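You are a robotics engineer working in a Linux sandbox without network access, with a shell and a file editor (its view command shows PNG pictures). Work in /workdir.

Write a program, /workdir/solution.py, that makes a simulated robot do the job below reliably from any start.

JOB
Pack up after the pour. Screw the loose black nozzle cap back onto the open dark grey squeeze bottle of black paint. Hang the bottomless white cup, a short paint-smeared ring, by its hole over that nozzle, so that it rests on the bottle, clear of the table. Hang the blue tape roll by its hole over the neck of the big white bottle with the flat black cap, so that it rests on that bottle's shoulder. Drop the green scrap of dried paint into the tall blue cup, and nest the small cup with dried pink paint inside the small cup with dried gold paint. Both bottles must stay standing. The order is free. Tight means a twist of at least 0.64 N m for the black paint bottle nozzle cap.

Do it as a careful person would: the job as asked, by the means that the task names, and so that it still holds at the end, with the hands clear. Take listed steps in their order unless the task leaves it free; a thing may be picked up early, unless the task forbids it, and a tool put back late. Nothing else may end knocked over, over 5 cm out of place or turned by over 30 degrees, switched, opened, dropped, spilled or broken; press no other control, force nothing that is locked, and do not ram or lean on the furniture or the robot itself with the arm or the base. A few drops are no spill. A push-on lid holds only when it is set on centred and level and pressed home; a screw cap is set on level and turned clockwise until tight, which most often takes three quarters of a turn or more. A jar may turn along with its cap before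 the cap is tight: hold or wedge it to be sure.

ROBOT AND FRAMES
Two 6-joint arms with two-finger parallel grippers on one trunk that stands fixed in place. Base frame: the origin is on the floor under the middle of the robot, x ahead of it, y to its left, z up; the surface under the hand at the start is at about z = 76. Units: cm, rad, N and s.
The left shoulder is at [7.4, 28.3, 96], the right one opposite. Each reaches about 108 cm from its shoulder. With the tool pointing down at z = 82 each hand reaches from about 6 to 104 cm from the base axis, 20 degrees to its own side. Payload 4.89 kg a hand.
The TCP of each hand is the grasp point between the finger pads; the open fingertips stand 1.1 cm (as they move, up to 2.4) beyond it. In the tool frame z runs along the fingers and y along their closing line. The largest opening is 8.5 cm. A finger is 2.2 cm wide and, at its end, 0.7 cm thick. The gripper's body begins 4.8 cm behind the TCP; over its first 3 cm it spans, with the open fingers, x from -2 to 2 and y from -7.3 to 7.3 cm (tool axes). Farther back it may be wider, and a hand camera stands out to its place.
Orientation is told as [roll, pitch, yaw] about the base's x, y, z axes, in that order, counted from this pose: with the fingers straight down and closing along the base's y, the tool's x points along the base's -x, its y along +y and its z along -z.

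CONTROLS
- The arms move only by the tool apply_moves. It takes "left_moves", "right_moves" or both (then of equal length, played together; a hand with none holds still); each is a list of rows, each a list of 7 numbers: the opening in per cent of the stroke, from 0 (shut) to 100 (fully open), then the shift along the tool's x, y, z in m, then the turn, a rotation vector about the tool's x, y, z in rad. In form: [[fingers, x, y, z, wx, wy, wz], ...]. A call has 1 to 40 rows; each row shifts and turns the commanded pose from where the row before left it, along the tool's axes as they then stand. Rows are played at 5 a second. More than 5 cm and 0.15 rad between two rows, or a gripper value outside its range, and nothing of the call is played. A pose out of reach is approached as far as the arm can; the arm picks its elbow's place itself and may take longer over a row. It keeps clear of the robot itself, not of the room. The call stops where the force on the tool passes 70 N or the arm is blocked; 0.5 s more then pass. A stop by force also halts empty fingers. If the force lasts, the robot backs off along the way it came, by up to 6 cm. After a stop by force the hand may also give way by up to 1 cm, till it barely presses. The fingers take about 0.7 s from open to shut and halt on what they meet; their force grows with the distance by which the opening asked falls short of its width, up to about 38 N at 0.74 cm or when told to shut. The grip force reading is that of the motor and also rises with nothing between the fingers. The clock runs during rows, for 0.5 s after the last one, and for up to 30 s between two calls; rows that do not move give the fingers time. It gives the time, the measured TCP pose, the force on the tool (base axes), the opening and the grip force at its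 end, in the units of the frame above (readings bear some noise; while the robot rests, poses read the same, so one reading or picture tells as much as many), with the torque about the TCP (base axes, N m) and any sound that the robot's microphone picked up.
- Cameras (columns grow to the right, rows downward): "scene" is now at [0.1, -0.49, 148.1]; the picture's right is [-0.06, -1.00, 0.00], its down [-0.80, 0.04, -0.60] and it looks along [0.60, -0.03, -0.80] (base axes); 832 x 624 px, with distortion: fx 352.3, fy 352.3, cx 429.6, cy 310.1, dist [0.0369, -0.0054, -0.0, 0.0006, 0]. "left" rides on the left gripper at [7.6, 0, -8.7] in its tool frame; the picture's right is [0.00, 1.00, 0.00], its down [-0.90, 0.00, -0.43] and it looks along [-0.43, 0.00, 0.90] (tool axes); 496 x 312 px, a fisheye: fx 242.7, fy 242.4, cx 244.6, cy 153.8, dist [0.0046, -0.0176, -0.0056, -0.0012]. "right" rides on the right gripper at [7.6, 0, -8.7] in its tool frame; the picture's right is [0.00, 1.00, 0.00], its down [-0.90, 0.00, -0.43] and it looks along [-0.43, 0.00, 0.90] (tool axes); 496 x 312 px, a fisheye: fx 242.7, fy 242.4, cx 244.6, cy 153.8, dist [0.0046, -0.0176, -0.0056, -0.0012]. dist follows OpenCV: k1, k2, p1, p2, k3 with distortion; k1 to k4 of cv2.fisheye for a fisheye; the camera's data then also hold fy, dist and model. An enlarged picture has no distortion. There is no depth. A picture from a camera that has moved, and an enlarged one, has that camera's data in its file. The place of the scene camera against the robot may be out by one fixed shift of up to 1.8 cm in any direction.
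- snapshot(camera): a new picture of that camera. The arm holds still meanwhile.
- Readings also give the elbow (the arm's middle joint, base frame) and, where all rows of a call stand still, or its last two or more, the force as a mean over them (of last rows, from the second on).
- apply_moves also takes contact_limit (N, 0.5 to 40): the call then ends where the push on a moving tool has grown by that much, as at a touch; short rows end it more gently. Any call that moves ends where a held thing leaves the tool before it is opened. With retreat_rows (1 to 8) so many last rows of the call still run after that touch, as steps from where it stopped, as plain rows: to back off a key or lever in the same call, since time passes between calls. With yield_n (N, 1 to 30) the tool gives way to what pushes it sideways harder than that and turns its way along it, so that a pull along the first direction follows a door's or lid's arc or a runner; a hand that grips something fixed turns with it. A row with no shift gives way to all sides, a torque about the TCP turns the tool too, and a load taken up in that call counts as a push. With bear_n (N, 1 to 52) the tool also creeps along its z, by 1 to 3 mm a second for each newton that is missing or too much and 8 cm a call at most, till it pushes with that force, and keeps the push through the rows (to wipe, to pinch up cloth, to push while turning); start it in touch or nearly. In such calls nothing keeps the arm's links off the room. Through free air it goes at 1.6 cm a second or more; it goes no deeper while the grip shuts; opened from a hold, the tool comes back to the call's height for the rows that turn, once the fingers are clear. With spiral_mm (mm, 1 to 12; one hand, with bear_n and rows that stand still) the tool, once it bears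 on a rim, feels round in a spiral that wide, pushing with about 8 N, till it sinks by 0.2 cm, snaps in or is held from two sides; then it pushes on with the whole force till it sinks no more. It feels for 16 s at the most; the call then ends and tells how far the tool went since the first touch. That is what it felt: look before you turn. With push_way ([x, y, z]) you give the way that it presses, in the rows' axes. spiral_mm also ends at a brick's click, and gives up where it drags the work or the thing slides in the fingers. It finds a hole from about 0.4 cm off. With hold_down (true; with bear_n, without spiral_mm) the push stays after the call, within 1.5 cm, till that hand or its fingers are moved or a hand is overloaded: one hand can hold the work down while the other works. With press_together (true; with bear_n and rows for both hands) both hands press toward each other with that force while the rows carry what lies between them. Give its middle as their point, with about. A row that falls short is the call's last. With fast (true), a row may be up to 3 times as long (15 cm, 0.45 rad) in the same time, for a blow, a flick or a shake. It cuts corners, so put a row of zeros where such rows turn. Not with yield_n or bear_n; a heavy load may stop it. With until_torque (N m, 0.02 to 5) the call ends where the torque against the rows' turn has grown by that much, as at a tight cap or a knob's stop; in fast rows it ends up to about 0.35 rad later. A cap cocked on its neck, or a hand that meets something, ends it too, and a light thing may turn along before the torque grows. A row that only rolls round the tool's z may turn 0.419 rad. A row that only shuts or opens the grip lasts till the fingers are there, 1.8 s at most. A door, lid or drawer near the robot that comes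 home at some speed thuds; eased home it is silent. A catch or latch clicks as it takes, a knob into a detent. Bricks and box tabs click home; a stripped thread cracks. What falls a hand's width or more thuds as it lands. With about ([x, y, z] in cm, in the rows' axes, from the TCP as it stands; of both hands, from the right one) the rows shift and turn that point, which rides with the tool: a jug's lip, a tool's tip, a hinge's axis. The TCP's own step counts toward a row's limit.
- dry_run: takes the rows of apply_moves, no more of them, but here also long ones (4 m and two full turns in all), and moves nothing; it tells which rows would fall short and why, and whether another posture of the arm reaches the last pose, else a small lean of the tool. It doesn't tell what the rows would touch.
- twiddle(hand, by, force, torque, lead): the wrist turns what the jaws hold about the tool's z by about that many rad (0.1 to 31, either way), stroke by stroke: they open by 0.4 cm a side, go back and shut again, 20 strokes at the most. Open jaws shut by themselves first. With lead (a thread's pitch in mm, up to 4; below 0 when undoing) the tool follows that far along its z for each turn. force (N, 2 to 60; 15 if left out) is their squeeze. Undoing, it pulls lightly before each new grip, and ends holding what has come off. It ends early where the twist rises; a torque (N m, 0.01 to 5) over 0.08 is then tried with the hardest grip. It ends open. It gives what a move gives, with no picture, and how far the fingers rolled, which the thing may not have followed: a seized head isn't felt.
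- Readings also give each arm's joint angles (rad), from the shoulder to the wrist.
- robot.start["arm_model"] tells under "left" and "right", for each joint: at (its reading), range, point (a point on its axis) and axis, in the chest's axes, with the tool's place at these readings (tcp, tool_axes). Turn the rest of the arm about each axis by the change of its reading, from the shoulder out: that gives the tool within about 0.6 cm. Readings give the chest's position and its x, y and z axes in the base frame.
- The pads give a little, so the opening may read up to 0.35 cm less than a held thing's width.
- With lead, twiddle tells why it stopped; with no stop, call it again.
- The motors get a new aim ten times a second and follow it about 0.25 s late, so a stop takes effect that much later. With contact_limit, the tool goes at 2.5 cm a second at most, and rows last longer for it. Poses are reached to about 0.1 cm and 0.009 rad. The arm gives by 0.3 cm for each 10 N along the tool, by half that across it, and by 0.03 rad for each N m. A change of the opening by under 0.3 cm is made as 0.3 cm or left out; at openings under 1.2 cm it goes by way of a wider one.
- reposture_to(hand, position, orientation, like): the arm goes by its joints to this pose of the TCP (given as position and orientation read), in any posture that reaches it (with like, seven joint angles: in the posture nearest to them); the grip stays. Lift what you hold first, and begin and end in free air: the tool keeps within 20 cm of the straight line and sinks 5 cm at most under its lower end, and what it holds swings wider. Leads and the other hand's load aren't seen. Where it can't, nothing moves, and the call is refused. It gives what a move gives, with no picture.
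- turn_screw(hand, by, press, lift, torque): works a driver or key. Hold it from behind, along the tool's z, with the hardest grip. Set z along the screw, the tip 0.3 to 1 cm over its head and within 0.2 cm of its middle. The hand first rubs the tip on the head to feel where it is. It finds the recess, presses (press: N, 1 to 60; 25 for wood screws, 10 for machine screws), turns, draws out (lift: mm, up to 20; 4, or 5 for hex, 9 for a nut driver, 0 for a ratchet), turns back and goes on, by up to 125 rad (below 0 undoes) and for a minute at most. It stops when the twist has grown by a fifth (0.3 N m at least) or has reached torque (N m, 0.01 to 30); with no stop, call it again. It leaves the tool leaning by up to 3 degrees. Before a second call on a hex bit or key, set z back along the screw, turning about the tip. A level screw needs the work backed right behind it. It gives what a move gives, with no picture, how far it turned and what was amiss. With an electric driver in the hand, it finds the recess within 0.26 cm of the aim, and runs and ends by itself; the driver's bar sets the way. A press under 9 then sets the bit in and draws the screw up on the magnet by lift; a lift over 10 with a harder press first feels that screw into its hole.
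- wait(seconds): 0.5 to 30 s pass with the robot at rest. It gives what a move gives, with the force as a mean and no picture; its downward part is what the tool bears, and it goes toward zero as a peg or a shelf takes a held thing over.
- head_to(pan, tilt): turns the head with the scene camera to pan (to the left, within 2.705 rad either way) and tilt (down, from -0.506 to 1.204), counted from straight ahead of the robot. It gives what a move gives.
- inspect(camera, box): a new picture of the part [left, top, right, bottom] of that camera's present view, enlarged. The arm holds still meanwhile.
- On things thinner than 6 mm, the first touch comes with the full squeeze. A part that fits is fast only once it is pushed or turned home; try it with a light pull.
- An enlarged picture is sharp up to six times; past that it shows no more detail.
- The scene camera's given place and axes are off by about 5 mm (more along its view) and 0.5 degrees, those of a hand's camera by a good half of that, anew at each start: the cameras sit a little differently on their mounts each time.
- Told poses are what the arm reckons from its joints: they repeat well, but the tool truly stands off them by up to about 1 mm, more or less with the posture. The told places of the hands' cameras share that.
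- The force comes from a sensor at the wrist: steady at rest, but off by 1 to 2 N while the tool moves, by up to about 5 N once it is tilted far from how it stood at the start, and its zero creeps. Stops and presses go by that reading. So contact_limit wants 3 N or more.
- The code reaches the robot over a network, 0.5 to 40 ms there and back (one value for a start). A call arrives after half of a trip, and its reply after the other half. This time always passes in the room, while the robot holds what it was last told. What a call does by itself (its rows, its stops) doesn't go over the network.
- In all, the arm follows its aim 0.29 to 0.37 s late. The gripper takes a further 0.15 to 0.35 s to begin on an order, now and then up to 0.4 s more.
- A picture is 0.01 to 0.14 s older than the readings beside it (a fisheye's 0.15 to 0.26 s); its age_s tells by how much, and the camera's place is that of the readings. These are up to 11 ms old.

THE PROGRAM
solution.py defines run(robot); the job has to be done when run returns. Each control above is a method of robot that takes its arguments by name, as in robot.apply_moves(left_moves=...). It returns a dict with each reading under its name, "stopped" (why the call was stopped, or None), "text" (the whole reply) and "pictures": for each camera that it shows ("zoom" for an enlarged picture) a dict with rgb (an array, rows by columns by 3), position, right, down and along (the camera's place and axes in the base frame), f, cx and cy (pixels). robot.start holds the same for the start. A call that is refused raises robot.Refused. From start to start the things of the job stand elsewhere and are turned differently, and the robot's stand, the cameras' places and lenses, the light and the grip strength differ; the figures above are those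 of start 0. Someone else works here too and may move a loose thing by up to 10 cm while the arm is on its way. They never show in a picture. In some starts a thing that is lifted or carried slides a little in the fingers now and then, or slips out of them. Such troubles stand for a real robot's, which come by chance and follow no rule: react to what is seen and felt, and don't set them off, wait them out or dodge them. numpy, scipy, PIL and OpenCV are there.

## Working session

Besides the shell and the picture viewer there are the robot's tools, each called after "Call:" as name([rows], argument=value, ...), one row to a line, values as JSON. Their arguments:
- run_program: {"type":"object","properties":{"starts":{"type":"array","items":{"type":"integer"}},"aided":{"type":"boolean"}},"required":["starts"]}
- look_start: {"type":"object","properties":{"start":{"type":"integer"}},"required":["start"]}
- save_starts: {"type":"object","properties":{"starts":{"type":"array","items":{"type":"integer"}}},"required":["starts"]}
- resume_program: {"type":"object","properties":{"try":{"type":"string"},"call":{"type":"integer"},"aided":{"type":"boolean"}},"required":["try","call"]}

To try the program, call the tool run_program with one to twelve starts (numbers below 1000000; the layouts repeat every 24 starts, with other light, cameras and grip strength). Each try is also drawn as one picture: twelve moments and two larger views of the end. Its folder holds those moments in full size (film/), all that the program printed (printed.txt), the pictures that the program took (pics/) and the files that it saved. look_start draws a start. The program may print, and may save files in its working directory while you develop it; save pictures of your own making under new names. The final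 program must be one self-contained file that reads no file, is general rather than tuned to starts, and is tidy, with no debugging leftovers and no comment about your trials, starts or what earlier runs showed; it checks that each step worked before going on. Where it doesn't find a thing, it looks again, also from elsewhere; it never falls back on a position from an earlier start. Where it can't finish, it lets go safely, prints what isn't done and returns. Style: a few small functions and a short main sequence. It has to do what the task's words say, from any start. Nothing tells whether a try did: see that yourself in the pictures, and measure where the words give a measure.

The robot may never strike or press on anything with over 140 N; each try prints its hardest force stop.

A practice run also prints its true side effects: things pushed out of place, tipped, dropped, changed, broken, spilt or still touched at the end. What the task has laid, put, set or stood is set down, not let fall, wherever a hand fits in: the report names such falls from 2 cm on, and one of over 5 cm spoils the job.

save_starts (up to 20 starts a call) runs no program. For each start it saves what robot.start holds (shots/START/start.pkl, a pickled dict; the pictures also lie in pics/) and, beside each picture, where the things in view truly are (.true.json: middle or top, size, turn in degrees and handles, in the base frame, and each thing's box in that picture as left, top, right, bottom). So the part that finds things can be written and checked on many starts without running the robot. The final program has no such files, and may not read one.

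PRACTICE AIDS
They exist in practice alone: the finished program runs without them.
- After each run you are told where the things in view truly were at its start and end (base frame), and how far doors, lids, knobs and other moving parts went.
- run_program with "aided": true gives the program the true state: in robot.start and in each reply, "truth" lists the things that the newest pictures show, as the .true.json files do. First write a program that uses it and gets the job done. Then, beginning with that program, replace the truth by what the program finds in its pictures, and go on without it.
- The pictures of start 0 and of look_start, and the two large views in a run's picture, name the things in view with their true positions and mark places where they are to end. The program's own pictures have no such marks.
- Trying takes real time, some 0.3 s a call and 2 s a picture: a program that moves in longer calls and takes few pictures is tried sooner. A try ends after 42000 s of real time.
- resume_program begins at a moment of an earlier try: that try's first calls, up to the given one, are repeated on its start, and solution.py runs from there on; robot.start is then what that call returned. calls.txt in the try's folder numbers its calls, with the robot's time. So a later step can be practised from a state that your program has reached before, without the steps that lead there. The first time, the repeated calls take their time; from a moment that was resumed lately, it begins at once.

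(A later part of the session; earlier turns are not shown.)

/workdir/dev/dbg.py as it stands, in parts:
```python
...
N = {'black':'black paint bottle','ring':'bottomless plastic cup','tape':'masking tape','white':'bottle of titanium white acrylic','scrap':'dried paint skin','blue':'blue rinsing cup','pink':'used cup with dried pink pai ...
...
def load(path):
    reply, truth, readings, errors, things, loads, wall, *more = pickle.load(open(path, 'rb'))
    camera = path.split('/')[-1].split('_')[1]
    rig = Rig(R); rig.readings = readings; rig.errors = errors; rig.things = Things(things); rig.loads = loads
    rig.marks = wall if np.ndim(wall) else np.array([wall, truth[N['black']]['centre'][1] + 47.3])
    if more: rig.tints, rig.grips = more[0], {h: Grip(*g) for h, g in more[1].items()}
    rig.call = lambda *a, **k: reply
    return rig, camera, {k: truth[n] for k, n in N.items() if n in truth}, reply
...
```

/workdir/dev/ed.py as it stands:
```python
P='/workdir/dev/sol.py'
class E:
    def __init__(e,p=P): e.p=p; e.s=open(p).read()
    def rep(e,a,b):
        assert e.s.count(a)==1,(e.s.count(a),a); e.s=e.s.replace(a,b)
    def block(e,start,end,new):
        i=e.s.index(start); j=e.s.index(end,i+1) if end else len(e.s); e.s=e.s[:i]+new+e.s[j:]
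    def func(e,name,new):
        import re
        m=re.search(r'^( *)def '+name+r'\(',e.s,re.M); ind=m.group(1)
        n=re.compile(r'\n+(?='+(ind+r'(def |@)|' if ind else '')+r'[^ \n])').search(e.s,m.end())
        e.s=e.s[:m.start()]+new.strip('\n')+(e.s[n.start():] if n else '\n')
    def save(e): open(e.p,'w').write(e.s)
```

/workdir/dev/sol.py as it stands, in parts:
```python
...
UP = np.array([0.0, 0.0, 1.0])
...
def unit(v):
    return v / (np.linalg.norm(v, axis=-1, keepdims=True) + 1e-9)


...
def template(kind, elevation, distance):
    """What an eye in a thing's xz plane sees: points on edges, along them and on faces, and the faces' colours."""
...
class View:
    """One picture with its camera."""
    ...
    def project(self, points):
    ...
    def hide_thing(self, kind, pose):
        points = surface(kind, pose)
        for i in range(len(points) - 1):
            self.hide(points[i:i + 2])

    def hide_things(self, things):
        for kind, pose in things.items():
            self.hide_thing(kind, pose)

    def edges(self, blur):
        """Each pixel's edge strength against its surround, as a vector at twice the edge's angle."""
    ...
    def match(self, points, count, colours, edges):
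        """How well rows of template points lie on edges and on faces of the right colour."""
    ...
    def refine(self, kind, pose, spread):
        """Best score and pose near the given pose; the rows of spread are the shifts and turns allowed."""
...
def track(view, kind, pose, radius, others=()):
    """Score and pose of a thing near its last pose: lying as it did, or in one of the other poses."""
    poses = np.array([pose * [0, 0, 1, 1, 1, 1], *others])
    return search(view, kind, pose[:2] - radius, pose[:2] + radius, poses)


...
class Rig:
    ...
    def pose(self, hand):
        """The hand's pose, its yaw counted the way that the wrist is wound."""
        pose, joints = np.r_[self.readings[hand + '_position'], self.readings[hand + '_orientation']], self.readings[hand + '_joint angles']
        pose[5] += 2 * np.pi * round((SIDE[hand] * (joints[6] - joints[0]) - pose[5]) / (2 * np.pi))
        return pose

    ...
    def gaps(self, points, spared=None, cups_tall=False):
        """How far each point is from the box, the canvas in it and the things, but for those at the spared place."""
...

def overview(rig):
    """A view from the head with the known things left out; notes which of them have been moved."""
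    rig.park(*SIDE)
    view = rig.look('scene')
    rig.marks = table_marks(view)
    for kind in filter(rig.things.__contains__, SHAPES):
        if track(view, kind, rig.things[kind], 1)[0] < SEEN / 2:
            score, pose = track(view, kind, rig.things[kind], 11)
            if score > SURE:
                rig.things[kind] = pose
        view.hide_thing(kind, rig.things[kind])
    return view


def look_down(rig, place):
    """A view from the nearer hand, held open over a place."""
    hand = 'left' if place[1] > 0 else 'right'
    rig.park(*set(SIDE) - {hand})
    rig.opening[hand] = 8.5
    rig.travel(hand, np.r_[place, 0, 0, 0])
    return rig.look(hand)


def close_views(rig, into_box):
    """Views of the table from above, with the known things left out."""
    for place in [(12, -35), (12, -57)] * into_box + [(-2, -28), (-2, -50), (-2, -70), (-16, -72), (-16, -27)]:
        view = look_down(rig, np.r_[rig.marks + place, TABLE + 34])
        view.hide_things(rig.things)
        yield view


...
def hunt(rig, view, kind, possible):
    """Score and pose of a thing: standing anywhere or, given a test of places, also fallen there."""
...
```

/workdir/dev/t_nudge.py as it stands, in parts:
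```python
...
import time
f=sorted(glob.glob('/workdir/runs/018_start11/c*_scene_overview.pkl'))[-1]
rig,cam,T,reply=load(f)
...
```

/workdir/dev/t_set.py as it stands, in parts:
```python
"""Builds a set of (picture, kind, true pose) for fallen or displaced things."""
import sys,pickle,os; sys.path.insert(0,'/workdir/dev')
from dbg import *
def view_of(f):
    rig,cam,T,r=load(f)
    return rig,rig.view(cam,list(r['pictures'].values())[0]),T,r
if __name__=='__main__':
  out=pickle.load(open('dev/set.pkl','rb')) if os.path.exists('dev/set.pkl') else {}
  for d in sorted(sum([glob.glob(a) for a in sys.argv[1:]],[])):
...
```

```bash
cd /workdir && cat > dev/t_bal.py <<'E'
import sys,pickle,time; sys.path.insert(0,'/workdir/dev')
from t_set import *
import sol
SET=pickle.load(open('dev/set.pkl','rb'))
def parts(self,kind,pose,slack=0.1):
    middle,axis=pose[None,:3],pose[None,3:]
    way,distance=unit(self.place-middle),np.linalg.norm(self.place-middle,axis=1)+1
    side=unit(np.cross(axis,way+1e-6)); frames=np.float32(np.stack([np.cross(side,axis),side,axis],1))
    points,count,colours=template(kind,float(np.arcsin(way[0]@axis[0])),float(distance[0]-1))
    u,v=self.project(middle[:,None]+points@frames); free=cv2.remap(self.free,u,v,cv2.INTER_NEAREST)
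    du,dv=u[:,count:2*count]-u[:,:count],v[:,count:2*count]-v[:,:count]
    field=cv2.remap(self.edges(1),u[:,:count],v[:,:count],cv2.INTER_LINEAR)
    n=du*du+dv*dv+1e-9; d=np.stack([(du*du-dv*dv)/n,2*du*dv/n],-1)[0]
    e=(field[0]*d).sum(1); f=free[0,:count]
    E=(e*f).sum()/(0.75*f+0.25).sum()
    out=[]
    for a in np.arange(0,2*np.pi,np.pi/4):
        w=np.maximum(d@[np.cos(a),np.sin(a)],0); out.append((e*f*w).sum()/((0.75*f+0.25)*w).sum())
    col=cv2.remap(self.colour,u,v,cv2.INTER_NEAREST)[0,2*count:][free[0,2*count:]>0]
    return E,min(out),f.mean(),np.median(col,0) if len(col) else np.zeros(3)
last=None; t0=time.time()
for (f,k),p in SET.items():
    if '/018' in f or '/020' in f or k!=sys.argv[1] or p[2]>90 or p[2]<77: continue
    if not ('overview' in f or 'close_views' in f or 'look_down' in f): continue
    key=(f.split('/')[1],k,f.split('/c')[-1].split('_',1)[1],*p[:2].round())
    if key==last and 'overview' in f: continue
    last=key
    rig,v,T,r=view_of(f); v.hide_things({a:b for a,b in rig.things.items() if a!=k})
    for a,t in T.items():
        if a!=k and a not in rig.things and t['tilt']<5: v.hide_thing(a,np.r_[t['centre'],UP])
    tr,p=v.refine(k,p,np.diag([.3,.3,0.1,0,0,.08])); P=parts(v,k,p)
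    ok=lambda q: (q[:,1]<rig.things['black'][1]+40)&(rig.gaps(q)>0.5)
    v.hide_thing(k,p); s2,q2=hunt(rig,v,k,ok); Q=parts(v,k,q2) if q2 is not None else (0,0,0,np.zeros(3))
    b=rig.things['black']
    print(f[5:-4].replace('start','').replace('_look_down','').replace('_overview','').ljust(22),f'T {tr:.2f} E {P[0]:.2f} min {P[1]:.2f} vis {P[2]:.1f}',P[3].round(2),f'| F {s2:.2f} E {Q[0]:.2f} min {Q[1]:.2f} vis {Q[2]:.1f}',Q[3].round(2),(q2-b)[:2].round() if q2 is not None else '',flush=True)
print(time.time()-t0)
E
python3 dev/t_bal.py ring 2>&1 | cut -c1-150 | tail -70
```

```text
023_30/c435_scene      T 0.03 E 0.17 min 0.00 vis 0.2 [ 0.06  0.05 -0.4 ] | F 0.29 E 0.23 min -0.04 vis 1.0 [-0.    0.03 -0.05] [-15. -51.]
023_30/c441_left_close_views T 0.55 E 0.52 min 0.33 vis 1.0 [ 0.05  0.03 -0.23] | F 0.28 E 0.21 min -0.06 vis 1.0 [ 0.04  0.01 -0.13] [20. 19.]
023_30/c471_right_close_views T 0.00 E 0.00 min 0.00 vis 0.0 [0. 0. 0.] | F 0.25 E 0.30 min 0.24 vis 1.0 [-0.01  0.12 -0.3 ] [ 59. -12.]
023_30/c476_left_close_views T 0.00 E 0.00 min 0.00 vis 0.0 [0. 0. 0.] | F 0.22 E 0.22 min -0.02 vis 0.6 [ 0.02 -0.05  0.18] [-5. 17.]
023_30/c500_scene      T 0.00 E 0.00 min 0.00 vis 0.0 [0. 0. 0.] | F 0.31 E 0.32 min -0.02 vis 1.0 [ 0.01 -0.03 -0.05] [-13. -45.]
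023_30/c506_left_close_views T 0.00 E 0.00 min 0.00 vis 0.0 [0. 0. 0.] | F 0.24 E 0.26 min -0.04 vis 0.6 [ 0.04 -0.07  0.  ] [ 8. 23.]
023_32/c476_scene      T 0.00 E 0.07 min 0.02 vis 0.8 [ 0.2  -0.25 -0.49] | F 0.36 E 0.36 min 0.26 vis 1.0 [0.03 0.01 0.2 ] [-7. -8.]
023_32/c482_left_close_views T 0.42 E 0.42 min 0.04 vis 1.0 [0.03 0.05 0.29] | F 0.28 E 0.21 min 0.02 vis 0.5 [-0.    0.05 -0.13] [55. -8.]
023_32/c493_scene      T 0.01 E 0.10 min 0.02 vis 0.8 [ 0.2  -0.25 -0.47] | F 0.35 E 0.35 min 0.24 vis 1.0 [0.04 0.01 0.21] [-7. -8.]
023_32/c515_left_close_views T 0.42 E 0.42 min 0.11 vis 1.0 [0.03 0.05 0.31] | F 0.25 E 0.20 min -0.06 vis 0.7 [ 0.03 -0.05  0.18] [ 8. 32.]
023_32/c549_left_close_views T 0.36 E 0.36 min 0.21 vis 1.0 [0.03 0.05 0.26] | F 0.27 E 0.25 min -0.06 vis 0.6 [ 0.03 -0.06  0.17] [ 8. 27.]
023_32/c628_right_close_views T 0.45 E 0.45 min 0.42 vis 1.0 [ 0.04  0.05 -0.11] | F 0.27 E 0.28 min -0.02 vis 1.0 [ 0.02  0.03 -0.38] [ 21. -23.]
024_41/c151_scene      T 0.18 E 0.24 min 0.06 vis 0.4 [ 0.03  0.06 -0.41] | F 0.26 E 0.26 min -0.09 vis 1.0 [0.   0.03 0.14] [-18. -60.]
024_41/c177_left_close_views T 0.09 E 0.22 min 0.11 vis 0.4 [ 0.04  0.   -0.03] | F 0.26 E 0.27 min -0.21 vis 1.0 [ 0.02 -0.01 -0.06] [22. 22.]
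030_50/c334_scene      T 0.01 E 0.08 min -0.03 vis 1.0 [ 0.21 -0.25 -0.51] | F 0.21 E 0.22 min -0.10 vis 1.0 [ 0.02 -0.05 -0.04] [-17. -27.]
030_51/c1003_scene     T 0.02 E 0.04 min -0.01 vis 0.8 [ 0.06 -0.05 -0.52] | F 0.31 E 0.32 min -0.02 vis 1.0 [ 0.01 -0.04 -0.06] [-12. -50.]
030_51/c1007_left      T 0.01 E 0.13 min 0.04 vis 1.0 [ 0.15 -0.21 -0.25] | F 0.24 E 0.30 min 0.10 vis 0.4 [ 0.01 -0.03  0.21] [  8. -45.]
030_51/c1011_scene     T 0.02 E 0.11 min -0.08 vis 0.9 [ 0.19 -0.24 -0.52] | F 0.36 E 0.35 min -0.10 vis 1.0 [-0.01  0.04  0.16] [-17.  24.]
030_52/c377_scene      T 0.02 E 0.27 min 0.00 vis 0.2 [ 0.09 -0.09  0.04] | F 0.33 E 0.37 min 0.04 vis 1.0 [ 0.04 -0.07  0.11] [-11. -68.]
030_52/c381_right      T 0.01 E 0.09 min -0.06 vis 1.0 [ 0.22 -0.26 -0.16] | F 0.25 E 0.25 min 0.08 vis 0.7 [ 0.02 -0.04  0.01] [-1. 23.]
030_52/c385_scene      T 0.02 E 0.27 min 0.00 vis 0.1 [ 0.1  -0.1   0.02] | F 0.30 E 0.34 min 0.04 vis 1.0 [ 0.04 -0.07  0.11] [-11. -68.]
031_54/c216_scene      T 0.01 E 0.12 min 0.03 vis 1.0 [ 0.21 -0.25 -0.46] | F 0.33 E 0.33 min 0.02 vis 1.0 [ 0.02 -0.05 -0.03] [-12. -45.]
031_54/c223_left       T 0.21 E 0.36 min 0.29 vis 1.0 [ 0.03  0.07 -0.56] | F 0.23 E 0.35 min -0.04 vis 0.6 [ 0.04 -0.06  0.07] [8. 2.]
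031_54/c230_right      T 0.23 E 0.53 min 0.50 vis 1.0 [ 0.04  0.06 -0.66] | F 0.24 E 0.34 min 0.23 vis 1.0 [-0.01  0.11 -0.33] [ 59. -12.]
031_54/c237_left       T 0.00 E 0.01 min -0.10 vis 1.0 [ 0.15 -0.2  -0.17] | F 0.24 E 0.49 min -0.18 vis 0.5 [ 0.02  0.04 -0.49] [32. -5.]
031_54/c242_left       T 0.00 E 0.06 min -0.00 vis 1.0 [ 0.19 -0.24 -0.21] | F 0.24 E 0.28 min 0.20 vis 0.5 [ 0.02  0.1  -0.38] [ 59. -15.]
031_54/c304_right      T 0.26 E 0.54 min 0.49 vis 1.0 [ 0.04  0.06 -0.7 ] | F 0.25 E 0.33 min 0.23 vis 1.0 [-0.01  0.11 -0.31] [ 58. -13.]
031_54/c364_right      T 0.23 E 0.50 min 0.43 vis 1.0 [ 0.03  0.05 -0.68] | F 0.25 E 0.33 min 0.20 vis 1.0 [-0.01  0.11 -0.31] [ 59. -12.]
031_55/c327_scene      T 0.53 E 0.54 min 0.46 vis 1.0 [ 0.02  0.08 -0.07] | F 0.20 E 0.21 min -0.12 vis 1.0 [ 0.02 -0.04 -0.06] [-18. -24.]
031_55/c356_scene      T 0.40 E 0.40 min 0.28 vis 1.0 [0.02 0.05 0.24] | F 0.20 E 0.20 min -0.13 vis 1.0 [ 0.02 -0.04 -0.05] [-18. -25.]
031_55/c363_left       T 0.00 E 0.00 min 0.00 vis 0.0 [0. 0. 0.] | F 0.40 E 0.42 min -0.37 vis 0.6 [ 0.02  0.12 -0.36] [ 48. -17.]
031_55/c370_right      T 0.00 E 0.00 min 0.00 vis 0.0 [0. 0. 0.] | F 0.23 E 0.14 min -0.06 vis 1.0 [ 0.01 -0.03  0.28] [ 11. -51.]
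031_55/c377_left       T 0.33 E 0.33 min 0.11 vis 0.5 [0.04 0.05 0.36] | F 0.23 E 0.17 min -0.12 vis 1.0 [ 0.03 -0.06  0.04] [10.  4.]
031_55/c382_left       T 0.44 E 0.44 min 0.34 vis 1.0 [0.02 0.04 0.29] | F 0.27 E 0.32 min 0.09 vis 0.5 [ 0.01 -0.03  0.27] [  2. -42.]
031_55/c389_right      T 0.06 E 0.12 min 0.00 vis 0.1 [ 0.02  0.05 -0.11] | F 0.23 E 0.22 min 0.05 vis 0.7 [ 0.01 -0.03  0.01] [ -0. -41.]
031_55/c394_right      T 0.40 E 0.40 min 0.26 vis 1.0 [0.02 0.03 0.1 ] | F 0.50 E 0.50 min -0.07 vis 0.9 [ 0.02 -0.04 -0.01] [-15. -19.]
031_55/c407_scene      T 0.37 E 0.37 min 0.20 vis 1.0 [0.02 0.05 0.24] | F 0.27 E 0.33 min 0.29 vis 0.6 [ 0.03 -0.04 -0.1 ] [ -6. -24.]
031_56/c214_scene      T 0.44 E 0.42 min 0.26 vis 1.0 [0.01 0.07 0.02] | F 0.19 E 0.21 min -0.13 vis 1.0 [ 0.03 -0.05 -0.08] [-18. -25.]
031_56/c221_left       T 0.57 E 0.57 min 0.35 vis 0.8 [0.   0.05 0.42] | F 0.28 E 0.35 min -0.10 vis 0.8 [ 0.03 -0.05  0.3 ] [  9. -33.]
031_56/c228_right      T 0.46 E 0.45 min 0.25 vis 1.0 [0.02 0.05 0.38] | F 0.28 E 0.28 min -0.06 vis 0.9 [ 0.02 -0.04  0.28] [ 10. -51.]
031_56/c252_scene      T 0.39 E 0.39 min 0.21 vis 1.0 [ 0.02  0.09 -0.39] | F 0.21 E 0.32 min 0.24 vis 0.7 [ 0.03 -0.05 -0.11] [ -6. -24.]
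031_56/c281_scene      T 0.39 E 0.39 min 0.22 vis 1.0 [0.01 0.06 0.19] | F 0.21 E 0.30 min 0.19 vis 0.6 [ 0.03 -0.05 -0.1 ] [ -6. -24.]
031_56/c288_left       T 0.00 E 0.00 min 0.00 vis 0.0 [0. 0. 0.] | F 0.26 E 0.23 min -0.04 vis 0.5 [ 0.04 -0.06  0.06] [9. 2.]
031_56/c295_right      T 0.05 E 0.21 min 0.00 vis 0.2 [0.02 0.05 0.18] | F 0.27 E 0.26 min -0.05 vis 1.0 [ 0.02 -0.04  0.28] [ 10. -50.]
031_56/c302_left       T 0.37 E 0.37 min 0.22 vis 1.0 [-0.04  0.03  0.43] | F 0.21 E 0.23 min -0.12 vis 1.0 [ 0.04 -0.07  0.02] [ 9. 12.]
031_56/c307_left       T 0.41 E 0.41 min 0.26 vis 1.0 [0.02 0.05 0.17] | F 0.23 E 0.34 min 0.12 vis 0.5 [ 0.02 -0.05  0.3 ] [  3. -42.]
031_56/c314_right      T 0.12 E 0.14 min 0.09 vis 0.3 [ 0.01  0.05 -0.09] | F 0.24 E 0.31 min 0.20 vis 0.5 [ 0.02 -0.03 -0.11] [ 6. 27.]
031_56/c319_right      T 0.37 E 0.37 min 0.17 vis 0.9 [0.01 0.04 0.1 ] | F 0.49 E 0.49 min -0.09 vis 0.9 [ 0.02 -0.05  0.  ] [-16. -18.]
031_57/c323_scene      T 0.46 E 0.42 min 0.37 vis 1.0 [0.02 0.04 0.2 ] | F 0.22 E 0.33 min 0.28 vis 0.7 [ 0.03 -0.05 -0.14] [ -6. -24.]
031_57/c348_scene      T 0.42 E 0.42 min 0.25 vis 1.0 [ 0.03  0.05 -0.4 ] | F 0.18 E 0.18 min 0.03 vis 1.0 [ 0.02 -0.05 -0.  ] [ -1. -44.]
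031_57/c397_scene      T 0.41 E 0.41 min 0.14 vis 1.0 [ 0.03  0.05 -0.38] | F 0.24 E 0.31 min 0.17 vis 0.8 [ 0.03 -0.05 -0.18] [ -5. -25.]
031_57/c426_scene      T 0.31 E 0.31 min 0.23 vis 1.0 [0.01 0.03 0.11] | F 0.20 E 0.20 min -0.05 vis 1.0 [ 0.02 -0.05 -0.01] [-17. -74.]
031_59/c209_scene      T 0.00 E 0.05 min 0.01 vis 1.0 [ 0.2  -0.26 -0.41] | F 0.19 E 0.21 min -0.11 vis 1.0 [ 0.02 -0.05 -0.02] [-18. -24.]
031_59/c216_left       T 0.32 E 0.40 min 0.30 vis 1.0 [ 0.04  0.05 -0.45] | F 0.33 E 0.26 min -0.08 vis 0.5 [ 0.03 -0.05 -0.  ] [8. 2.]
031_59/c223_right      T 0.31 E 0.30 min 0.07 vis 1.0 [ 0.03  0.05 -0.17] | F 0.27 E 0.27 min -0.08 vis 1.0 [ 0.01  0.03 -0.39] [ 21. -22.]
031_59/c230_left       T 0.01 E 0.11 min -0.03 vis 1.0 [ 0.19 -0.25 -0.16] | F 0.29 E 0.52 min -0.06 vis 0.5 [ 0.03  0.06 -0.45] [31. -4.]
031_59/c298_left       T 0.33 E 0.41 min 0.32 vis 1.0 [ 0.04  0.04 -0.41] | F 0.28 E 0.32 min -0.09 vis 0.8 [ 0.03 -0.05  0.28] [  9. -34.]
031_59/c305_right      T 0.34 E 0.33 min 0.09 vis 1.0 [ 0.04  0.04 -0.2 ] | F 0.26 E 0.28 min -0.12 vis 0.6 [ 0.03 -0.05 -0.04] [8. 8.]
031_59/c375_right      T 0.33 E 0.32 min 0.05 vis 1.0 [ 0.04  0.04 -0.13] | F 0.28 E 0.28 min -0.04 vis 1.0 [ 0.02  0.03 -0.39] [ 21. -22.]
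120.79049253463745
```

```bash
cd /workdir && cat > dev/t_lil.py <<'E'
import sys,pickle,time; sys.path.insert(0,'/workdir/dev')
from t_set import *
SET=pickle.load(open('dev/set.pkl','rb'))
rows=[]
def pix(self,kind,pose):
    middle,axis=pose[None,:3],pose[None,3:]
    way,distance=unit(self.place-middle),np.linalg.norm(self.place-middle,axis=1)+1
    side=unit(np.cross(axis,way+1e-6)); frames=np.float32(np.stack([np.cross(side,axis),side,axis],1))
    points,count,colours=template(kind,float(np.arcsin(np.clip(way[0]@axis[0],-1,1))),float(distance[0]-1))
    u,v=self.project(middle[:,None]+points@frames); free=cv2.remap(self.free,u,v,cv2.INTER_NEAREST)
    return cv2.remap(self.colour,u,v,cv2.INTER_NEAREST)[0,2*count:][free[0,2*count:]>0]
for d in sorted(glob.glob('runs/02[4-9]_*')+glob.glob('runs/03[01]_*')):
    seen={}
    for f in sorted(glob.glob(d+'/c*.pkl')):
        tag=f.split('/c')[-1].split('_',1)[1][:-4]
        raw=pickle.load(open(f,'rb')); now={t['name']:t for t in raw[0].get('truth',[])}
        t=now.get(N['ring'])
        if t is None or len(raw)<9: continue
        if (f,'ring') in SET: p=SET[f,'ring']; where='box' if p[0]>raw[6][0] and p[2]<84 else 'fallen'
        elif t['tilt']<6: p=np.r_[t['centre'],UP]; where='held' if any(l[0]=='ring' for l in raw[5].values()) else 'canvas' if p[2]<88 else 'bottle'
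        else: continue
        key=(where,tag); seen[key]=seen.get(key,0)+1
        if seen[key]>2: continue
        rig,v,T,r=view_of(f); v.hide_things({a:b for a,b in rig.things.items() if a!='ring'}) if where!='bottle' else None
        s,p=v.refine('ring',p,np.diag([.3,.3,0.1,0,0,.05])); c=pix(v,'ring',p)
        if len(c)>25 and s>0.18: rows.append((where,tag.split('_')[0]=='scene',d,c,s))
pickle.dump(rows,open('dev/lil.pkl','wb'))
for where in ('canvas','held','bottle','fallen','box'):
  for sc in (True,False):
    m=np.array([np.median(r[3],0) for r in rows if r[:2]==(where,sc)]); sd=np.array([1.48*np.median(np.abs(r[3]-np.median(r[3],0)),0) for r in rows if r[:2]==(where,sc)])
    if len(m): print(where,sc,len(m),'min',m.min(0).round(2),'med',np.median(m,0).round(2),'max',m.max(0).round(2),'pix',np.median(sd,0).round(3),sd.max(0).round(2))
E
time python3 dev/t_lil.py
```

```text
Traceback (most recent call last):
  File "/workdir/dev/t_lil.py", line 19, in <module>
    if (f,'ring') in SET: p=SET[f,'ring']; where='box' if p[0]>raw[6][0] and p[2]<84 else 'fallen'
                                                               ~~~~~~^^^
IndexError: invalid index to scalar variable.

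real	0m12.236s
user	0m11.217s
sys	0m0.662s
```

```bash
cd /workdir && sed -i 's/p\[0\]>raw\[6\]\[0\]/p[0]>np.ravel(raw[6])[0]/' dev/t_lil.py && time python3 dev/t_lil.py
```

```text
canvas True 155 min [-0.07  0.04 -0.23] med [ 0.02  0.1  -0.09] max [0.06 0.14 0.22] pix [0.012 0.024 0.305] [0.02 0.05 0.39]
canvas False 44 min [ 0.    0.06 -0.11] med [0.01 0.1  0.29] max [0.03 0.11 0.38] pix [0.015 0.031 0.21 ] [0.04 0.07 0.74]
held False 12 min [ 0.    0.03 -0.06] med [0.02 0.06 0.1 ] max [0.03 0.07 0.4 ] pix [0.009 0.018 0.15 ] [0.02 0.04 0.22]
bottle True 40 min [-0.    0.06 -0.17] med [0.01 0.07 0.01] max [0.02 0.08 0.17] pix [0.013 0.024 0.408] [0.02 0.05 0.7 ]
bottle False 5 min [0.   0.05 0.03] med [0.01 0.06 0.08] max [0.01 0.06 0.19] pix [0.012 0.023 0.324] [0.02 0.03 0.42]
fallen True 17 min [ 0.01  0.03 -0.28] med [0.02 0.07 0.14] max [0.03 0.09 0.39] pix [0.01  0.025 0.196] [0.01 0.04 0.44]
fallen False 10 min [0.   0.04 0.07] med [0.02 0.05 0.33] max [0.02 0.08 0.56] pix [0.011 0.019 0.147] [0.05 0.08 0.45]
box False 11 min [ 0.04  0.04 -0.69] med [ 0.04  0.05 -0.43] max [ 0.04  0.07 -0.07] pix [0.021 0.02  0.499] [0.05 0.03 0.86]
real	0m54.599s
user	0m47.072s
sys	0m3.972s
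```

```bash
cd /workdir && python3 - <<'E'
import glob,pickle,numpy as np
for d in sorted(glob.glob('runs/02[4-9]_*')+glob.glob('runs/03[01]_*'))[::2]:
    f=sorted(glob.glob(d+'/c*.pkl'))[3]; raw=pickle.load(open(f,'rb'))
    if len(raw)>8: print(d[5:],{k:np.round(v,2).tolist() for k,v in raw[7].items()})
E
ls shots | wc -l; sed -n 1,60p dev/data.py
```

```text
024_start34 {'scene': [0.03, -0.01], 'left': [-0.03, 0.01], 'right': [-0.02, 0.02]}
024_start36 {'scene': [0.01, -0.01], 'left': [-0.01, -0.01], 'right': [-0.04, 0.02]}
024_start38 {'scene': [0.01, -0.03], 'left': [-0.05, 0.03], 'right': [-0.02, -0.01]}
024_start40 {'scene': [0.02, -0.01], 'left': [0.02, -0.01], 'right': [0.03, -0.01]}
024_start42 {'scene': [0.02, -0.01], 'left': [0.03, 0.0], 'right': [-0.0, 0.02]}
024_start44 {'scene': [0.02, -0.02], 'left': [0.01, -0.02], 'right': [0.01, 0.01]}
025_start27 {'scene': [0, 0], 'left': [0, 0], 'right': [0, 0]}
40
import pickle,glob,sys,numpy as np,cv2
sys.path.insert(0,'/workdir/dev')
N={'black':'black paint bottle','ring':'bottomless plastic cup','tape':'masking tape','white':'bottle of titanium white acrylic','scrap':'dried paint skin','blue':'blue rinsing cup','pink':'used cup with dried pink paint','gold':'used cup with dried gold paint','cap':'black paint bottle nozzle cap'}
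def load(f):
    rep,T=pickle.load(open(f,'rb')); pic=list(rep['pictures'].values())[0]
    now={t['name']:t for t in rep.get('truth',[])}
    return pic,{k:now[v] for k,v in N.items() if v in now}
def centre(k,t):
    c=np.array(t['centre'],float)
    if k=='white': c[2]+=0.15
    if k=='ring': c[2]-=0.05
    return c
def grid(ims,out,cols=4,w=496,h=312):
    rows=(len(ims)+cols-1)//cols; W=np.zeros((rows*h,cols*w,3),np.uint8)
    for i,im in enumerate(ims):
        s=min(w/im.shape[1],h/im.shape[0]); im=cv2.resize(im,None,fx=s,fy=s,interpolation=cv2.INTER_AREA if s<1 else cv2.INTER_CUBIC)[:h,:w]
        W[i//cols*h:i//cols*h+im.shape[0],i%cols*w:i%cols*w+im.shape[1]]=im
    cv2.imwrite(out,W[...,::-1])
def tool_of(pic):
    C=np.array([pic['right'],pic['down'],pic['along']]).T
    M=np.array([[0,1,0],[-.9015,0,-.4327],[-.4327,0,.9015]]).T
    R=C@M.T; return pic['position']-R@[7.6,0,-8.7],R
OPEN={'cap':(7.2,5.08),'skin':(6.6,4.2),'pink':(8.5,5.95),'tape':(4.5,1.95),'ring':(8.5,5.75),'blk':(8.5,8.5)}
def hand_view(f,err=np.zeros(6)):
    import vis
    pic,T=load(f); v=vis.View(pic,err); tag=f.split('/')[-1][5:-4]; p,R=tool_of(pic)
    w=OPEN.get(tag.split('_')[-1],(6,6))[int('shut' in tag or 'carry' in tag)]
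    if 'done' in tag: w={'cap':7.5,'skin':5.2,'pink':7.5,'tape':2.5,'ring':8.5}[tag.split('_')[-1]]
    for b in vis.hand_blocks(w)[:6]: v.hide(p+vis.lattice(b)@R.T)
    return v,T,p,RTraceback (most recent call last):
  File "<stdin>", line 3, in <module>
IndexError: list index out of range
```

```bash
cd /workdir && python3 - <<'E'
import sys; sys.path.insert(0,'dev')
from ed import E
e=E(); e.rep("'lilac': ((0.02, 0.08, 0.05), (0.1, 0.09, 0.36))","'lilac': ((0.02, 0.075, -0.05), (0.06, 0.05, 0.55))"); e.save()
E
python3 dev/t_bal.py ring > dev/bal.txt 2>&1; python3 - <<'E'
import re
for l in open('/workdir/dev/bal.txt'):
    m=re.match(r'(\S+)\s+T (\S+) E (\S+) min (\S+) .*\| F (\S+) E (\S+) min (\S+) vis (\S+) \[.*?\] (.*)',l)
    if m: print(m[1][:15],'T',m[2],m[4],'F',m[5],m[7],m[9]) if float(m[2])>0.12 or float(m[5])>0.27 else None
E
```

```text
023_30/c435_sce T 0.00 0.01 F 0.33 -0.12 [-16.  29.]
023_30/c441_lef T 0.54 0.31 F 0.36 -0.26 [36. -9.]
023_30/c471_rig T 0.00 0.00 F 0.29 0.16 [ 50. -17.]
023_30/c476_lef T 0.00 0.00 F 0.29 0.04 [42. 12.]
023_30/c500_sce T 0.00 0.00 F 0.30 -0.05 [-15. -51.]
023_30/c506_lef T 0.00 0.00 F 0.36 -0.27 [35. -9.]
023_32/c482_lef T 0.43 0.16 F 0.33 -0.32 [31. -2.]
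023_32/c515_lef T 0.28 0.04 F 0.35 -0.14 [29.  1.]
023_32/c549_lef T 0.36 0.20 F 0.32 -0.23 [29.  1.]
023_32/c628_rig T 0.45 0.43 F 0.25 0.15 [ 53. -16.]
024_41/c151_sce T 0.24 0.06 F 0.26 -0.09 [-18. -60.]
024_41/c177_lef T 0.06 0.11 F 0.34 -0.15 [28. -1.]
030_51/c1003_sc T 0.01 0.02 F 0.36 -0.11 [-17.  24.]
030_51/c1007_le T 0.01 0.04 F 0.29 0.04 [39. 12.]
030_51/c1011_sc T 0.01 0.02 F 0.36 -0.10 [-17.  24.]
031_54/c216_sce T 0.01 0.03 F 0.38 -0.05 [-17. -49.]
031_54/c223_lef T 0.39 0.27 F 0.38 -0.27 [31. -2.]
031_54/c230_rig T 0.53 0.50 F 0.31 0.17 [ 50. -18.]
031_54/c237_lef T 0.00 -0.11 F 0.41 -0.21 [32. -5.]
031_54/c242_lef T 0.01 0.00 F 0.30 0.22 [ 60. -15.]
031_54/c304_rig T 0.56 0.50 F 0.27 0.03 [ 51. -17.]
031_54/c364_rig T 0.51 0.44 F 0.30 0.13 [ 50. -18.]
031_55/c327_sce T 0.55 0.45 F 0.20 0.01 [ -9. -80.]
031_55/c356_sce T 0.41 0.26 F 0.20 0.00 [ -9. -80.]
031_55/c363_lef T 0.00 0.00 F 0.36 -0.22 [30. -1.]
031_55/c377_lef T 0.33 0.18 F 0.20 0.05 [42. 13.]
031_55/c382_lef T 0.46 0.36 F 0.26 0.07 [37. 11.]
031_55/c394_rig T 0.39 0.27 F 0.18 -0.08 [-15. -64.]
031_55/c407_sce T 0.40 0.12 F 0.17 0.10 [ 55. -16.]
031_56/c214_sce T 0.44 0.26 F 0.16 0.10 [ 56. -16.]
031_56/c221_lef T 0.57 0.37 F 0.34 0.03 [ 44. -11.]
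031_56/c228_rig T 0.41 0.30 F 0.26 0.10 [ 53. -16.]
031_56/c252_sce T 0.40 0.27 F 0.17 0.11 [ 56. -15.]
031_56/c281_sce T 0.37 0.21 F 0.17 0.11 [ 63. -13.]
031_56/c288_lef T 0.00 0.00 F 0.37 -0.28 [31. -3.]
031_56/c295_rig T 0.05 0.00 F 0.28 0.09 [ 54. -16.]
031_56/c302_lef T 0.37 0.24 F 0.37 -0.22 [32. -5.]
031_56/c307_lef T 0.42 0.26 F 0.25 0.13 [39. 11.]
031_56/c319_rig T 0.37 0.17 F 0.14 -0.05 [-16. -66.]
031_57/c323_sce T 0.45 0.37 F 0.18 0.05 [39. 12.]
031_57/c348_sce T 0.42 0.24 F 0.18 0.09 [ 55. -15.]
031_57/c397_sce T 0.41 0.13 F 0.17 0.08 [ 55. -15.]
031_57/c426_sce T 0.32 0.23 F 0.18 0.05 [39. 12.]
031_59/c216_lef T 0.41 0.30 F 0.39 -0.28 [31. -2.]
031_59/c223_rig T 0.27 0.07 F 0.32 0.16 [ 50. -18.]
031_59/c230_lef T 0.01 -0.03 F 0.48 -0.06 [31. -4.]
031_59/c298_lef T 0.41 0.33 F 0.38 -0.28 [31. -2.]
031_59/c305_rig T 0.27 0.06 F 0.29 0.03 [ 51. -17.]
031_59/c375_rig T 0.34 0.04 F 0.31 0.16 [ 50. -18.]
```

```bash
cd /workdir && python3 - <<'E'
import sys; sys.path.insert(0,'dev')
from ed import E
e=E()
e.func('match','''
    def match(self, points, count, colours, edges, faint):
        """How well rows of template points lie on edges and on faces of the right colour.

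        For a faint thing, edges count only as far as they run in all directions."""
        u, v = self.project(points)
        free = cv2.remap(self.free, u, v, cv2.INTER_NEAREST)
        du, dv = u[:, count:2 * count] - u[:, :count], v[:, count:2 * count] - v[:, :count]
        ways = np.stack([du * du - dv * dv, 2 * du * dv]) / (du * du + dv * dv + 1e-9)
        if faint:
            bias = ways.mean(2, keepdims=True)
            ways = (ways - bias) / (1 - (bias ** 2).sum(0))
        field = cv2.remap(edges, u[:, :count], v[:, :count], cv2.INTER_LINEAR)
        edge = field[..., 0] * ways[0] + field[..., 1] * ways[1]
        edge = (edge * free[:, :count]).sum(1) / (0.75 * free[:, :count] + 0.25).sum(1)
        miss = cv2.remap(self.colour, u, v, cv2.INTER_NEAREST)[:, 2 * count:] - colours[:, 0]
        miss, free = np.minimum(((miss / colours[:, 1]) ** 2).sum(2), 8), free[:, 2 * count:]
        miss = ((miss * free + 0.8 * (1 - free)).sum(1) + 8) / ((0.9 * free + 0.1).sum(1) + 1)
        return edge * np.exp(-np.maximum(miss - 2.5, 0) / 2)
''')
e.rep("""            scores[rows] = self.match(middle[rows, None] + points @ frames[rows], count, colours, self.edges(blur))
""","""            points = middle[rows, None] + points @ frames[rows]
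            scores[rows] = self.match(points, count, colours, self.edges(blur), kind == 'ring')
""")
e.save()
E
cat > dev/bal_show.py <<'E'
import re
for l in open('/workdir/dev/bal.txt'):
    m=re.match(r'(\S+)\s+T (\S+) E (\S+) min (\S+) .*\| F (\S+) E (\S+) min (\S+) vis (\S+) \[.*?\] (.*)',l)
    if m: print(m[1][:15],'T',m[2],m[4],'F',m[5],m[7],m[9]) if float(m[2])>0.12 or float(m[5])>0.27 else None
E
python3 dev/t_bal.py ring > dev/bal.txt 2>&1; python3 dev/bal_show.py; tail -1 dev/bal.txt
```

```text
023_30/c441_lef T 0.49 0.40 F 0.30 0.24 [38. 11.]
023_30/c471_rig T 0.00 0.00 F 0.29 0.16 [ 50. -17.]
023_30/c476_lef T 0.00 0.00 F 0.32 0.20 [27. -0.]
023_30/c506_lef T 0.00 0.00 F 0.32 0.27 [38. 11.]
023_32/c482_lef T 0.41 0.27 F 0.30 0.23 [ 49. -20.]
023_32/c515_lef T 0.40 0.20 F 0.30 0.24 [ 49. -20.]
023_32/c549_lef T 0.37 0.19 F 0.30 0.24 [ 49. -20.]
023_32/c628_rig T 0.46 0.42 F 0.25 0.01 [ 53. -16.]
024_41/c151_sce T 0.31 0.14 F 0.19 0.02 [-19.  29.]
031_54/c223_lef T 0.38 0.27 F 0.30 0.16 [ 50. -22.]
031_54/c230_rig T 0.53 0.50 F 0.37 0.14 [51. 21.]
031_54/c242_lef T 0.00 -0.02 F 0.29 0.23 [ 60. -15.]
031_54/c304_rig T 0.56 0.49 F 0.30 0.14 [ 50. -18.]
031_54/c364_rig T 0.51 0.44 F 0.29 0.13 [ 50. -18.]
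031_55/c327_sce T 0.53 0.44 F 0.22 0.05 [39. 12.]
031_55/c356_sce T 0.43 0.17 F 0.24 0.05 [39. 12.]
031_55/c377_lef T 0.36 0.08 F 0.21 0.03 [43. 15.]
031_55/c382_lef T 0.45 0.36 F 0.26 0.14 [38. 11.]
031_55/c394_rig T 0.40 0.27 F 0.15 -0.09 [33. -7.]
031_55/c407_sce T 0.39 0.21 F 0.22 0.05 [39. 12.]
031_56/c214_sce T 0.50 0.34 F 0.18 0.13 [38. 12.]
031_56/c221_lef T 0.55 0.35 F 0.29 0.16 [ 49. -22.]
031_56/c228_rig T 0.45 0.11 F 0.26 0.14 [ 50. -18.]
031_56/c252_sce T 0.35 0.12 F 0.17 0.10 [ 63. -13.]
031_56/c281_sce T 0.36 0.14 F 0.17 0.10 [ 63. -13.]
031_56/c288_lef T 0.00 0.00 F 0.30 0.16 [ 51. -22.]
031_56/c302_lef T 0.38 0.24 F 0.25 0.18 [41. 13.]
031_56/c307_lef T 0.41 0.26 F 0.30 0.13 [39. 11.]
031_56/c319_rig T 0.36 0.20 F 0.24 0.01 [-20. -73.]
031_57/c323_sce T 0.49 0.37 F 0.21 0.09 [39. 13.]
031_57/c348_sce T 0.41 0.24 F 0.22 0.10 [38. 12.]
031_57/c397_sce T 0.39 0.14 F 0.22 0.09 [38. 12.]
031_57/c426_sce T 0.32 0.23 F 0.22 0.12 [38. 12.]
031_59/c216_lef T 0.43 0.30 F 0.31 0.19 [ 50. -22.]
031_59/c223_rig T 0.38 0.25 F 0.31 0.15 [ 50. -18.]
031_59/c230_lef T 0.01 -0.03 F 0.31 -0.05 [31. -4.]
031_59/c298_lef T 0.42 0.33 F 0.32 0.18 [ 50. -23.]
031_59/c305_rig T 0.34 0.09 F 0.29 0.11 [ 50. -18.]
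031_59/c375_rig T 0.37 0.03 F 0.31 0.15 [ 50. -18.]
122.272376537323
```

```bash
cd /workdir && cp dev/lil.pkl dev/lil_old.pkl && python3 dev/t_lil.py >/dev/null; python3 - <<'E'
import pickle,numpy as np
for n in ('lil_old','lil'):
    rows=pickle.load(open(f'/workdir/dev/{n}.pkl','rb'))
    for where in ('canvas','held','bottle','fallen','box'):
        for sc in (True,False):
            s=[r[4] for r in rows if r[:2]==(where,sc)]
            if s: print(n,where,sc,len(s),np.percentile(s,[0,10,50,90]).round(2))
E
```

```text
lil_old canvas True 155 [0.19 0.49 0.51 0.56]
lil_old canvas False 44 [0.26 0.34 0.39 0.46]
lil_old held False 12 [0.34 0.38 0.4  0.43]
lil_old bottle True 40 [0.32 0.38 0.46 0.5 ]
lil_old bottle False 5 [0.32 0.33 0.42 0.49]
lil_old fallen True 17 [0.43 0.44 0.49 0.56]
lil_old fallen False 10 [0.41 0.45 0.52 0.65]
lil_old box False 11 [0.21 0.23 0.33 0.36]
lil canvas True 156 [0.24 0.49 0.52 0.56]
lil canvas False 40 [0.18 0.27 0.42 0.47]
lil held False 12 [0.34 0.38 0.41 0.43]
lil bottle True 40 [0.33 0.45 0.48 0.52]
lil bottle False 5 [0.36 0.39 0.45 0.5 ]
lil fallen True 17 [0.44 0.47 0.53 0.56]
lil fallen False 10 [0.43 0.44 0.5  0.58]
lil box False 12 [0.25 0.32 0.4  0.55]
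```

```bash
cd /workdir && cat > dev/t_cmp.py <<'E'
import sys,pickle,time; sys.path.insert(0,'/workdir/dev')
from t_set import *
import sol, sol_v4
ims=[]
for d in sorted(glob.glob('runs/02[3-9]_*')+glob.glob('runs/03[01]_*')):
    out=[]
    for f in sorted(glob.glob(d+'/c*_[lr]*.pkl')):
        raw=pickle.load(open(f,'rb')); now={t['name']:t for t in raw[0].get('truth',[])}
        t=now.get(N['ring'])
        if t is None or t['tilt']>6 or not 84<t['centre'][2]<88 or any(l[0]=='ring' for l in raw[5].values()): continue
        rig,v,T,r=view_of(f); p=np.r_[t['centre'],UP]
        if np.linalg.norm(v.place-p[:3])>30: continue
        o=sol_v4.View(v.camera,v.picture,rig.errors[v.camera],rig.tints[v.camera]); o.free=v.free
        a,pa=sol_v4.track(o,'ring',p,1); b,pb=track(v,'ring',p,1)
        out.append(f"{f.split('/c')[-1][:3]} {a:.2f}>{b:.2f} e{np.linalg.norm((pa-p)[:2]):.2f}>{np.linalg.norm((pb-p)[:2]):.2f}")
    if out: print(d[5:],' | '.join(out[:4]))
E
python3 dev/t_cmp.py
```

```text
023_start28 355 0.43>0.43 e0.63>0.62 | 357 0.45>0.45 e0.20>0.21 | 359 0.42>0.43 e0.16>0.16
023_start30 414 0.52>0.52 e0.19>0.16 | 416 0.47>0.46 e0.11>0.12 | 420 0.53>0.53 e0.12>0.08 | 422 0.46>0.46 e0.05>0.05
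023_start32 461 0.50>0.51 e0.12>0.12 | 463 0.50>0.50 e0.03>0.02 | 465 0.38>0.39 e0.12>0.12
023_start33 446 0.47>0.47 e0.47>0.48 | 448 0.43>0.43 e0.24>0.22 | 450 0.38>0.39 e0.03>0.03
024_start34 159 0.47>0.47 e0.61>0.61 | 161 0.49>0.49 e0.29>0.28 | 163 0.37>0.37 e0.32>0.32
024_start35 133 0.45>0.45 e0.42>0.44 | 135 0.34>0.34 e0.15>0.17 | 147 0.59>0.59 e0.22>0.23 | 149 0.50>0.50 e0.20>0.21
024_start36 133 0.47>0.47 e0.06>0.06 | 135 0.43>0.43 e0.12>0.12 | 137 0.37>0.37 e0.06>0.02
024_start37 144 0.49>0.49 e0.53>0.53 | 146 0.50>0.50 e0.20>0.20 | 148 0.41>0.42 e0.11>0.11
024_start38 134 0.50>0.47 e0.16>0.17 | 136 0.45>0.43 e0.10>0.09 | 140 0.53>0.52 e0.05>0.03 | 142 0.46>0.44 e0.09>0.12
024_start39 133 0.52>0.52 e0.21>0.21 | 135 0.49>0.49 e0.28>0.28 | 137 0.37>0.38 e0.23>0.20
024_start40 134 0.50>0.50 e0.38>0.38 | 136 0.48>0.47 e0.02>0.02 | 138 0.39>0.40 e0.08>0.09
024_start41 139 0.52>0.52 e0.10>0.10 | 141 0.50>0.49 e0.07>0.07 | 143 0.42>0.45 e0.07>0.08
024_start43 134 0.54>0.54 e0.12>0.10 | 136 0.52>0.41 e0.14>0.12 | 138 0.51>0.51 e0.15>0.15
024_start44 134 0.48>0.48 e0.33>0.33 | 136 0.43>0.43 e0.31>0.31 | 138 0.36>0.37 e0.14>0.13
024_start45 147 0.58>0.58 e0.11>0.10 | 149 0.57>0.56 e0.13>0.13 | 151 0.50>0.50 e0.14>0.14
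028_start47 171 0.47>0.47 e0.22>0.22 | 173 0.44>0.44 e0.19>0.19 | 175 0.40>0.41 e0.17>0.14
028_start48 163 0.52>0.50 e0.38>0.33 | 165 0.53>0.53 e0.31>0.31 | 170 0.62>0.62 e0.39>0.40 | 172 0.55>0.54 e0.11>0.12
030_start50 318 0.50>0.50 e0.28>0.29 | 320 0.49>0.49 e0.25>0.25 | 322 0.37>0.38 e0.20>0.20
030_start51 987 0.52>0.52 e0.23>0.23 | 989 0.52>0.52 e0.17>0.17 | 991 0.47>0.48 e0.17>0.15
030_start52 361 0.49>0.48 e0.20>0.20 | 363 0.44>0.44 e0.22>0.22 | 365 0.37>0.37 e0.17>0.16
031_start54 200 0.53>0.49 e0.02>0.10 | 202 0.48>0.48 e0.15>0.14 | 204 0.43>0.46 e0.14>0.15
031_start55 311 0.47>0.47 e0.24>0.24 | 313 0.43>0.43 e0.28>0.29 | 315 0.37>0.38 e0.22>0.13
031_start56 189 0.53>0.53 e0.41>0.41 | 191 0.48>0.48 e0.21>0.20 | 196 0.50>0.50 e0.22>0.22 | 198 0.48>0.48 e0.13>0.13
031_start57 298 0.48>0.48 e0.69>0.69 | 300 0.46>0.46 e0.22>0.22 | 305 0.46>0.46 e0.24>0.25 | 307 0.44>0.44 e0.23>0.23
031_start59 193 0.47>0.47 e0.41>0.42 | 195 0.45>0.45 e0.12>0.12 | 197 0.39>0.40 e0.10>0.10
```

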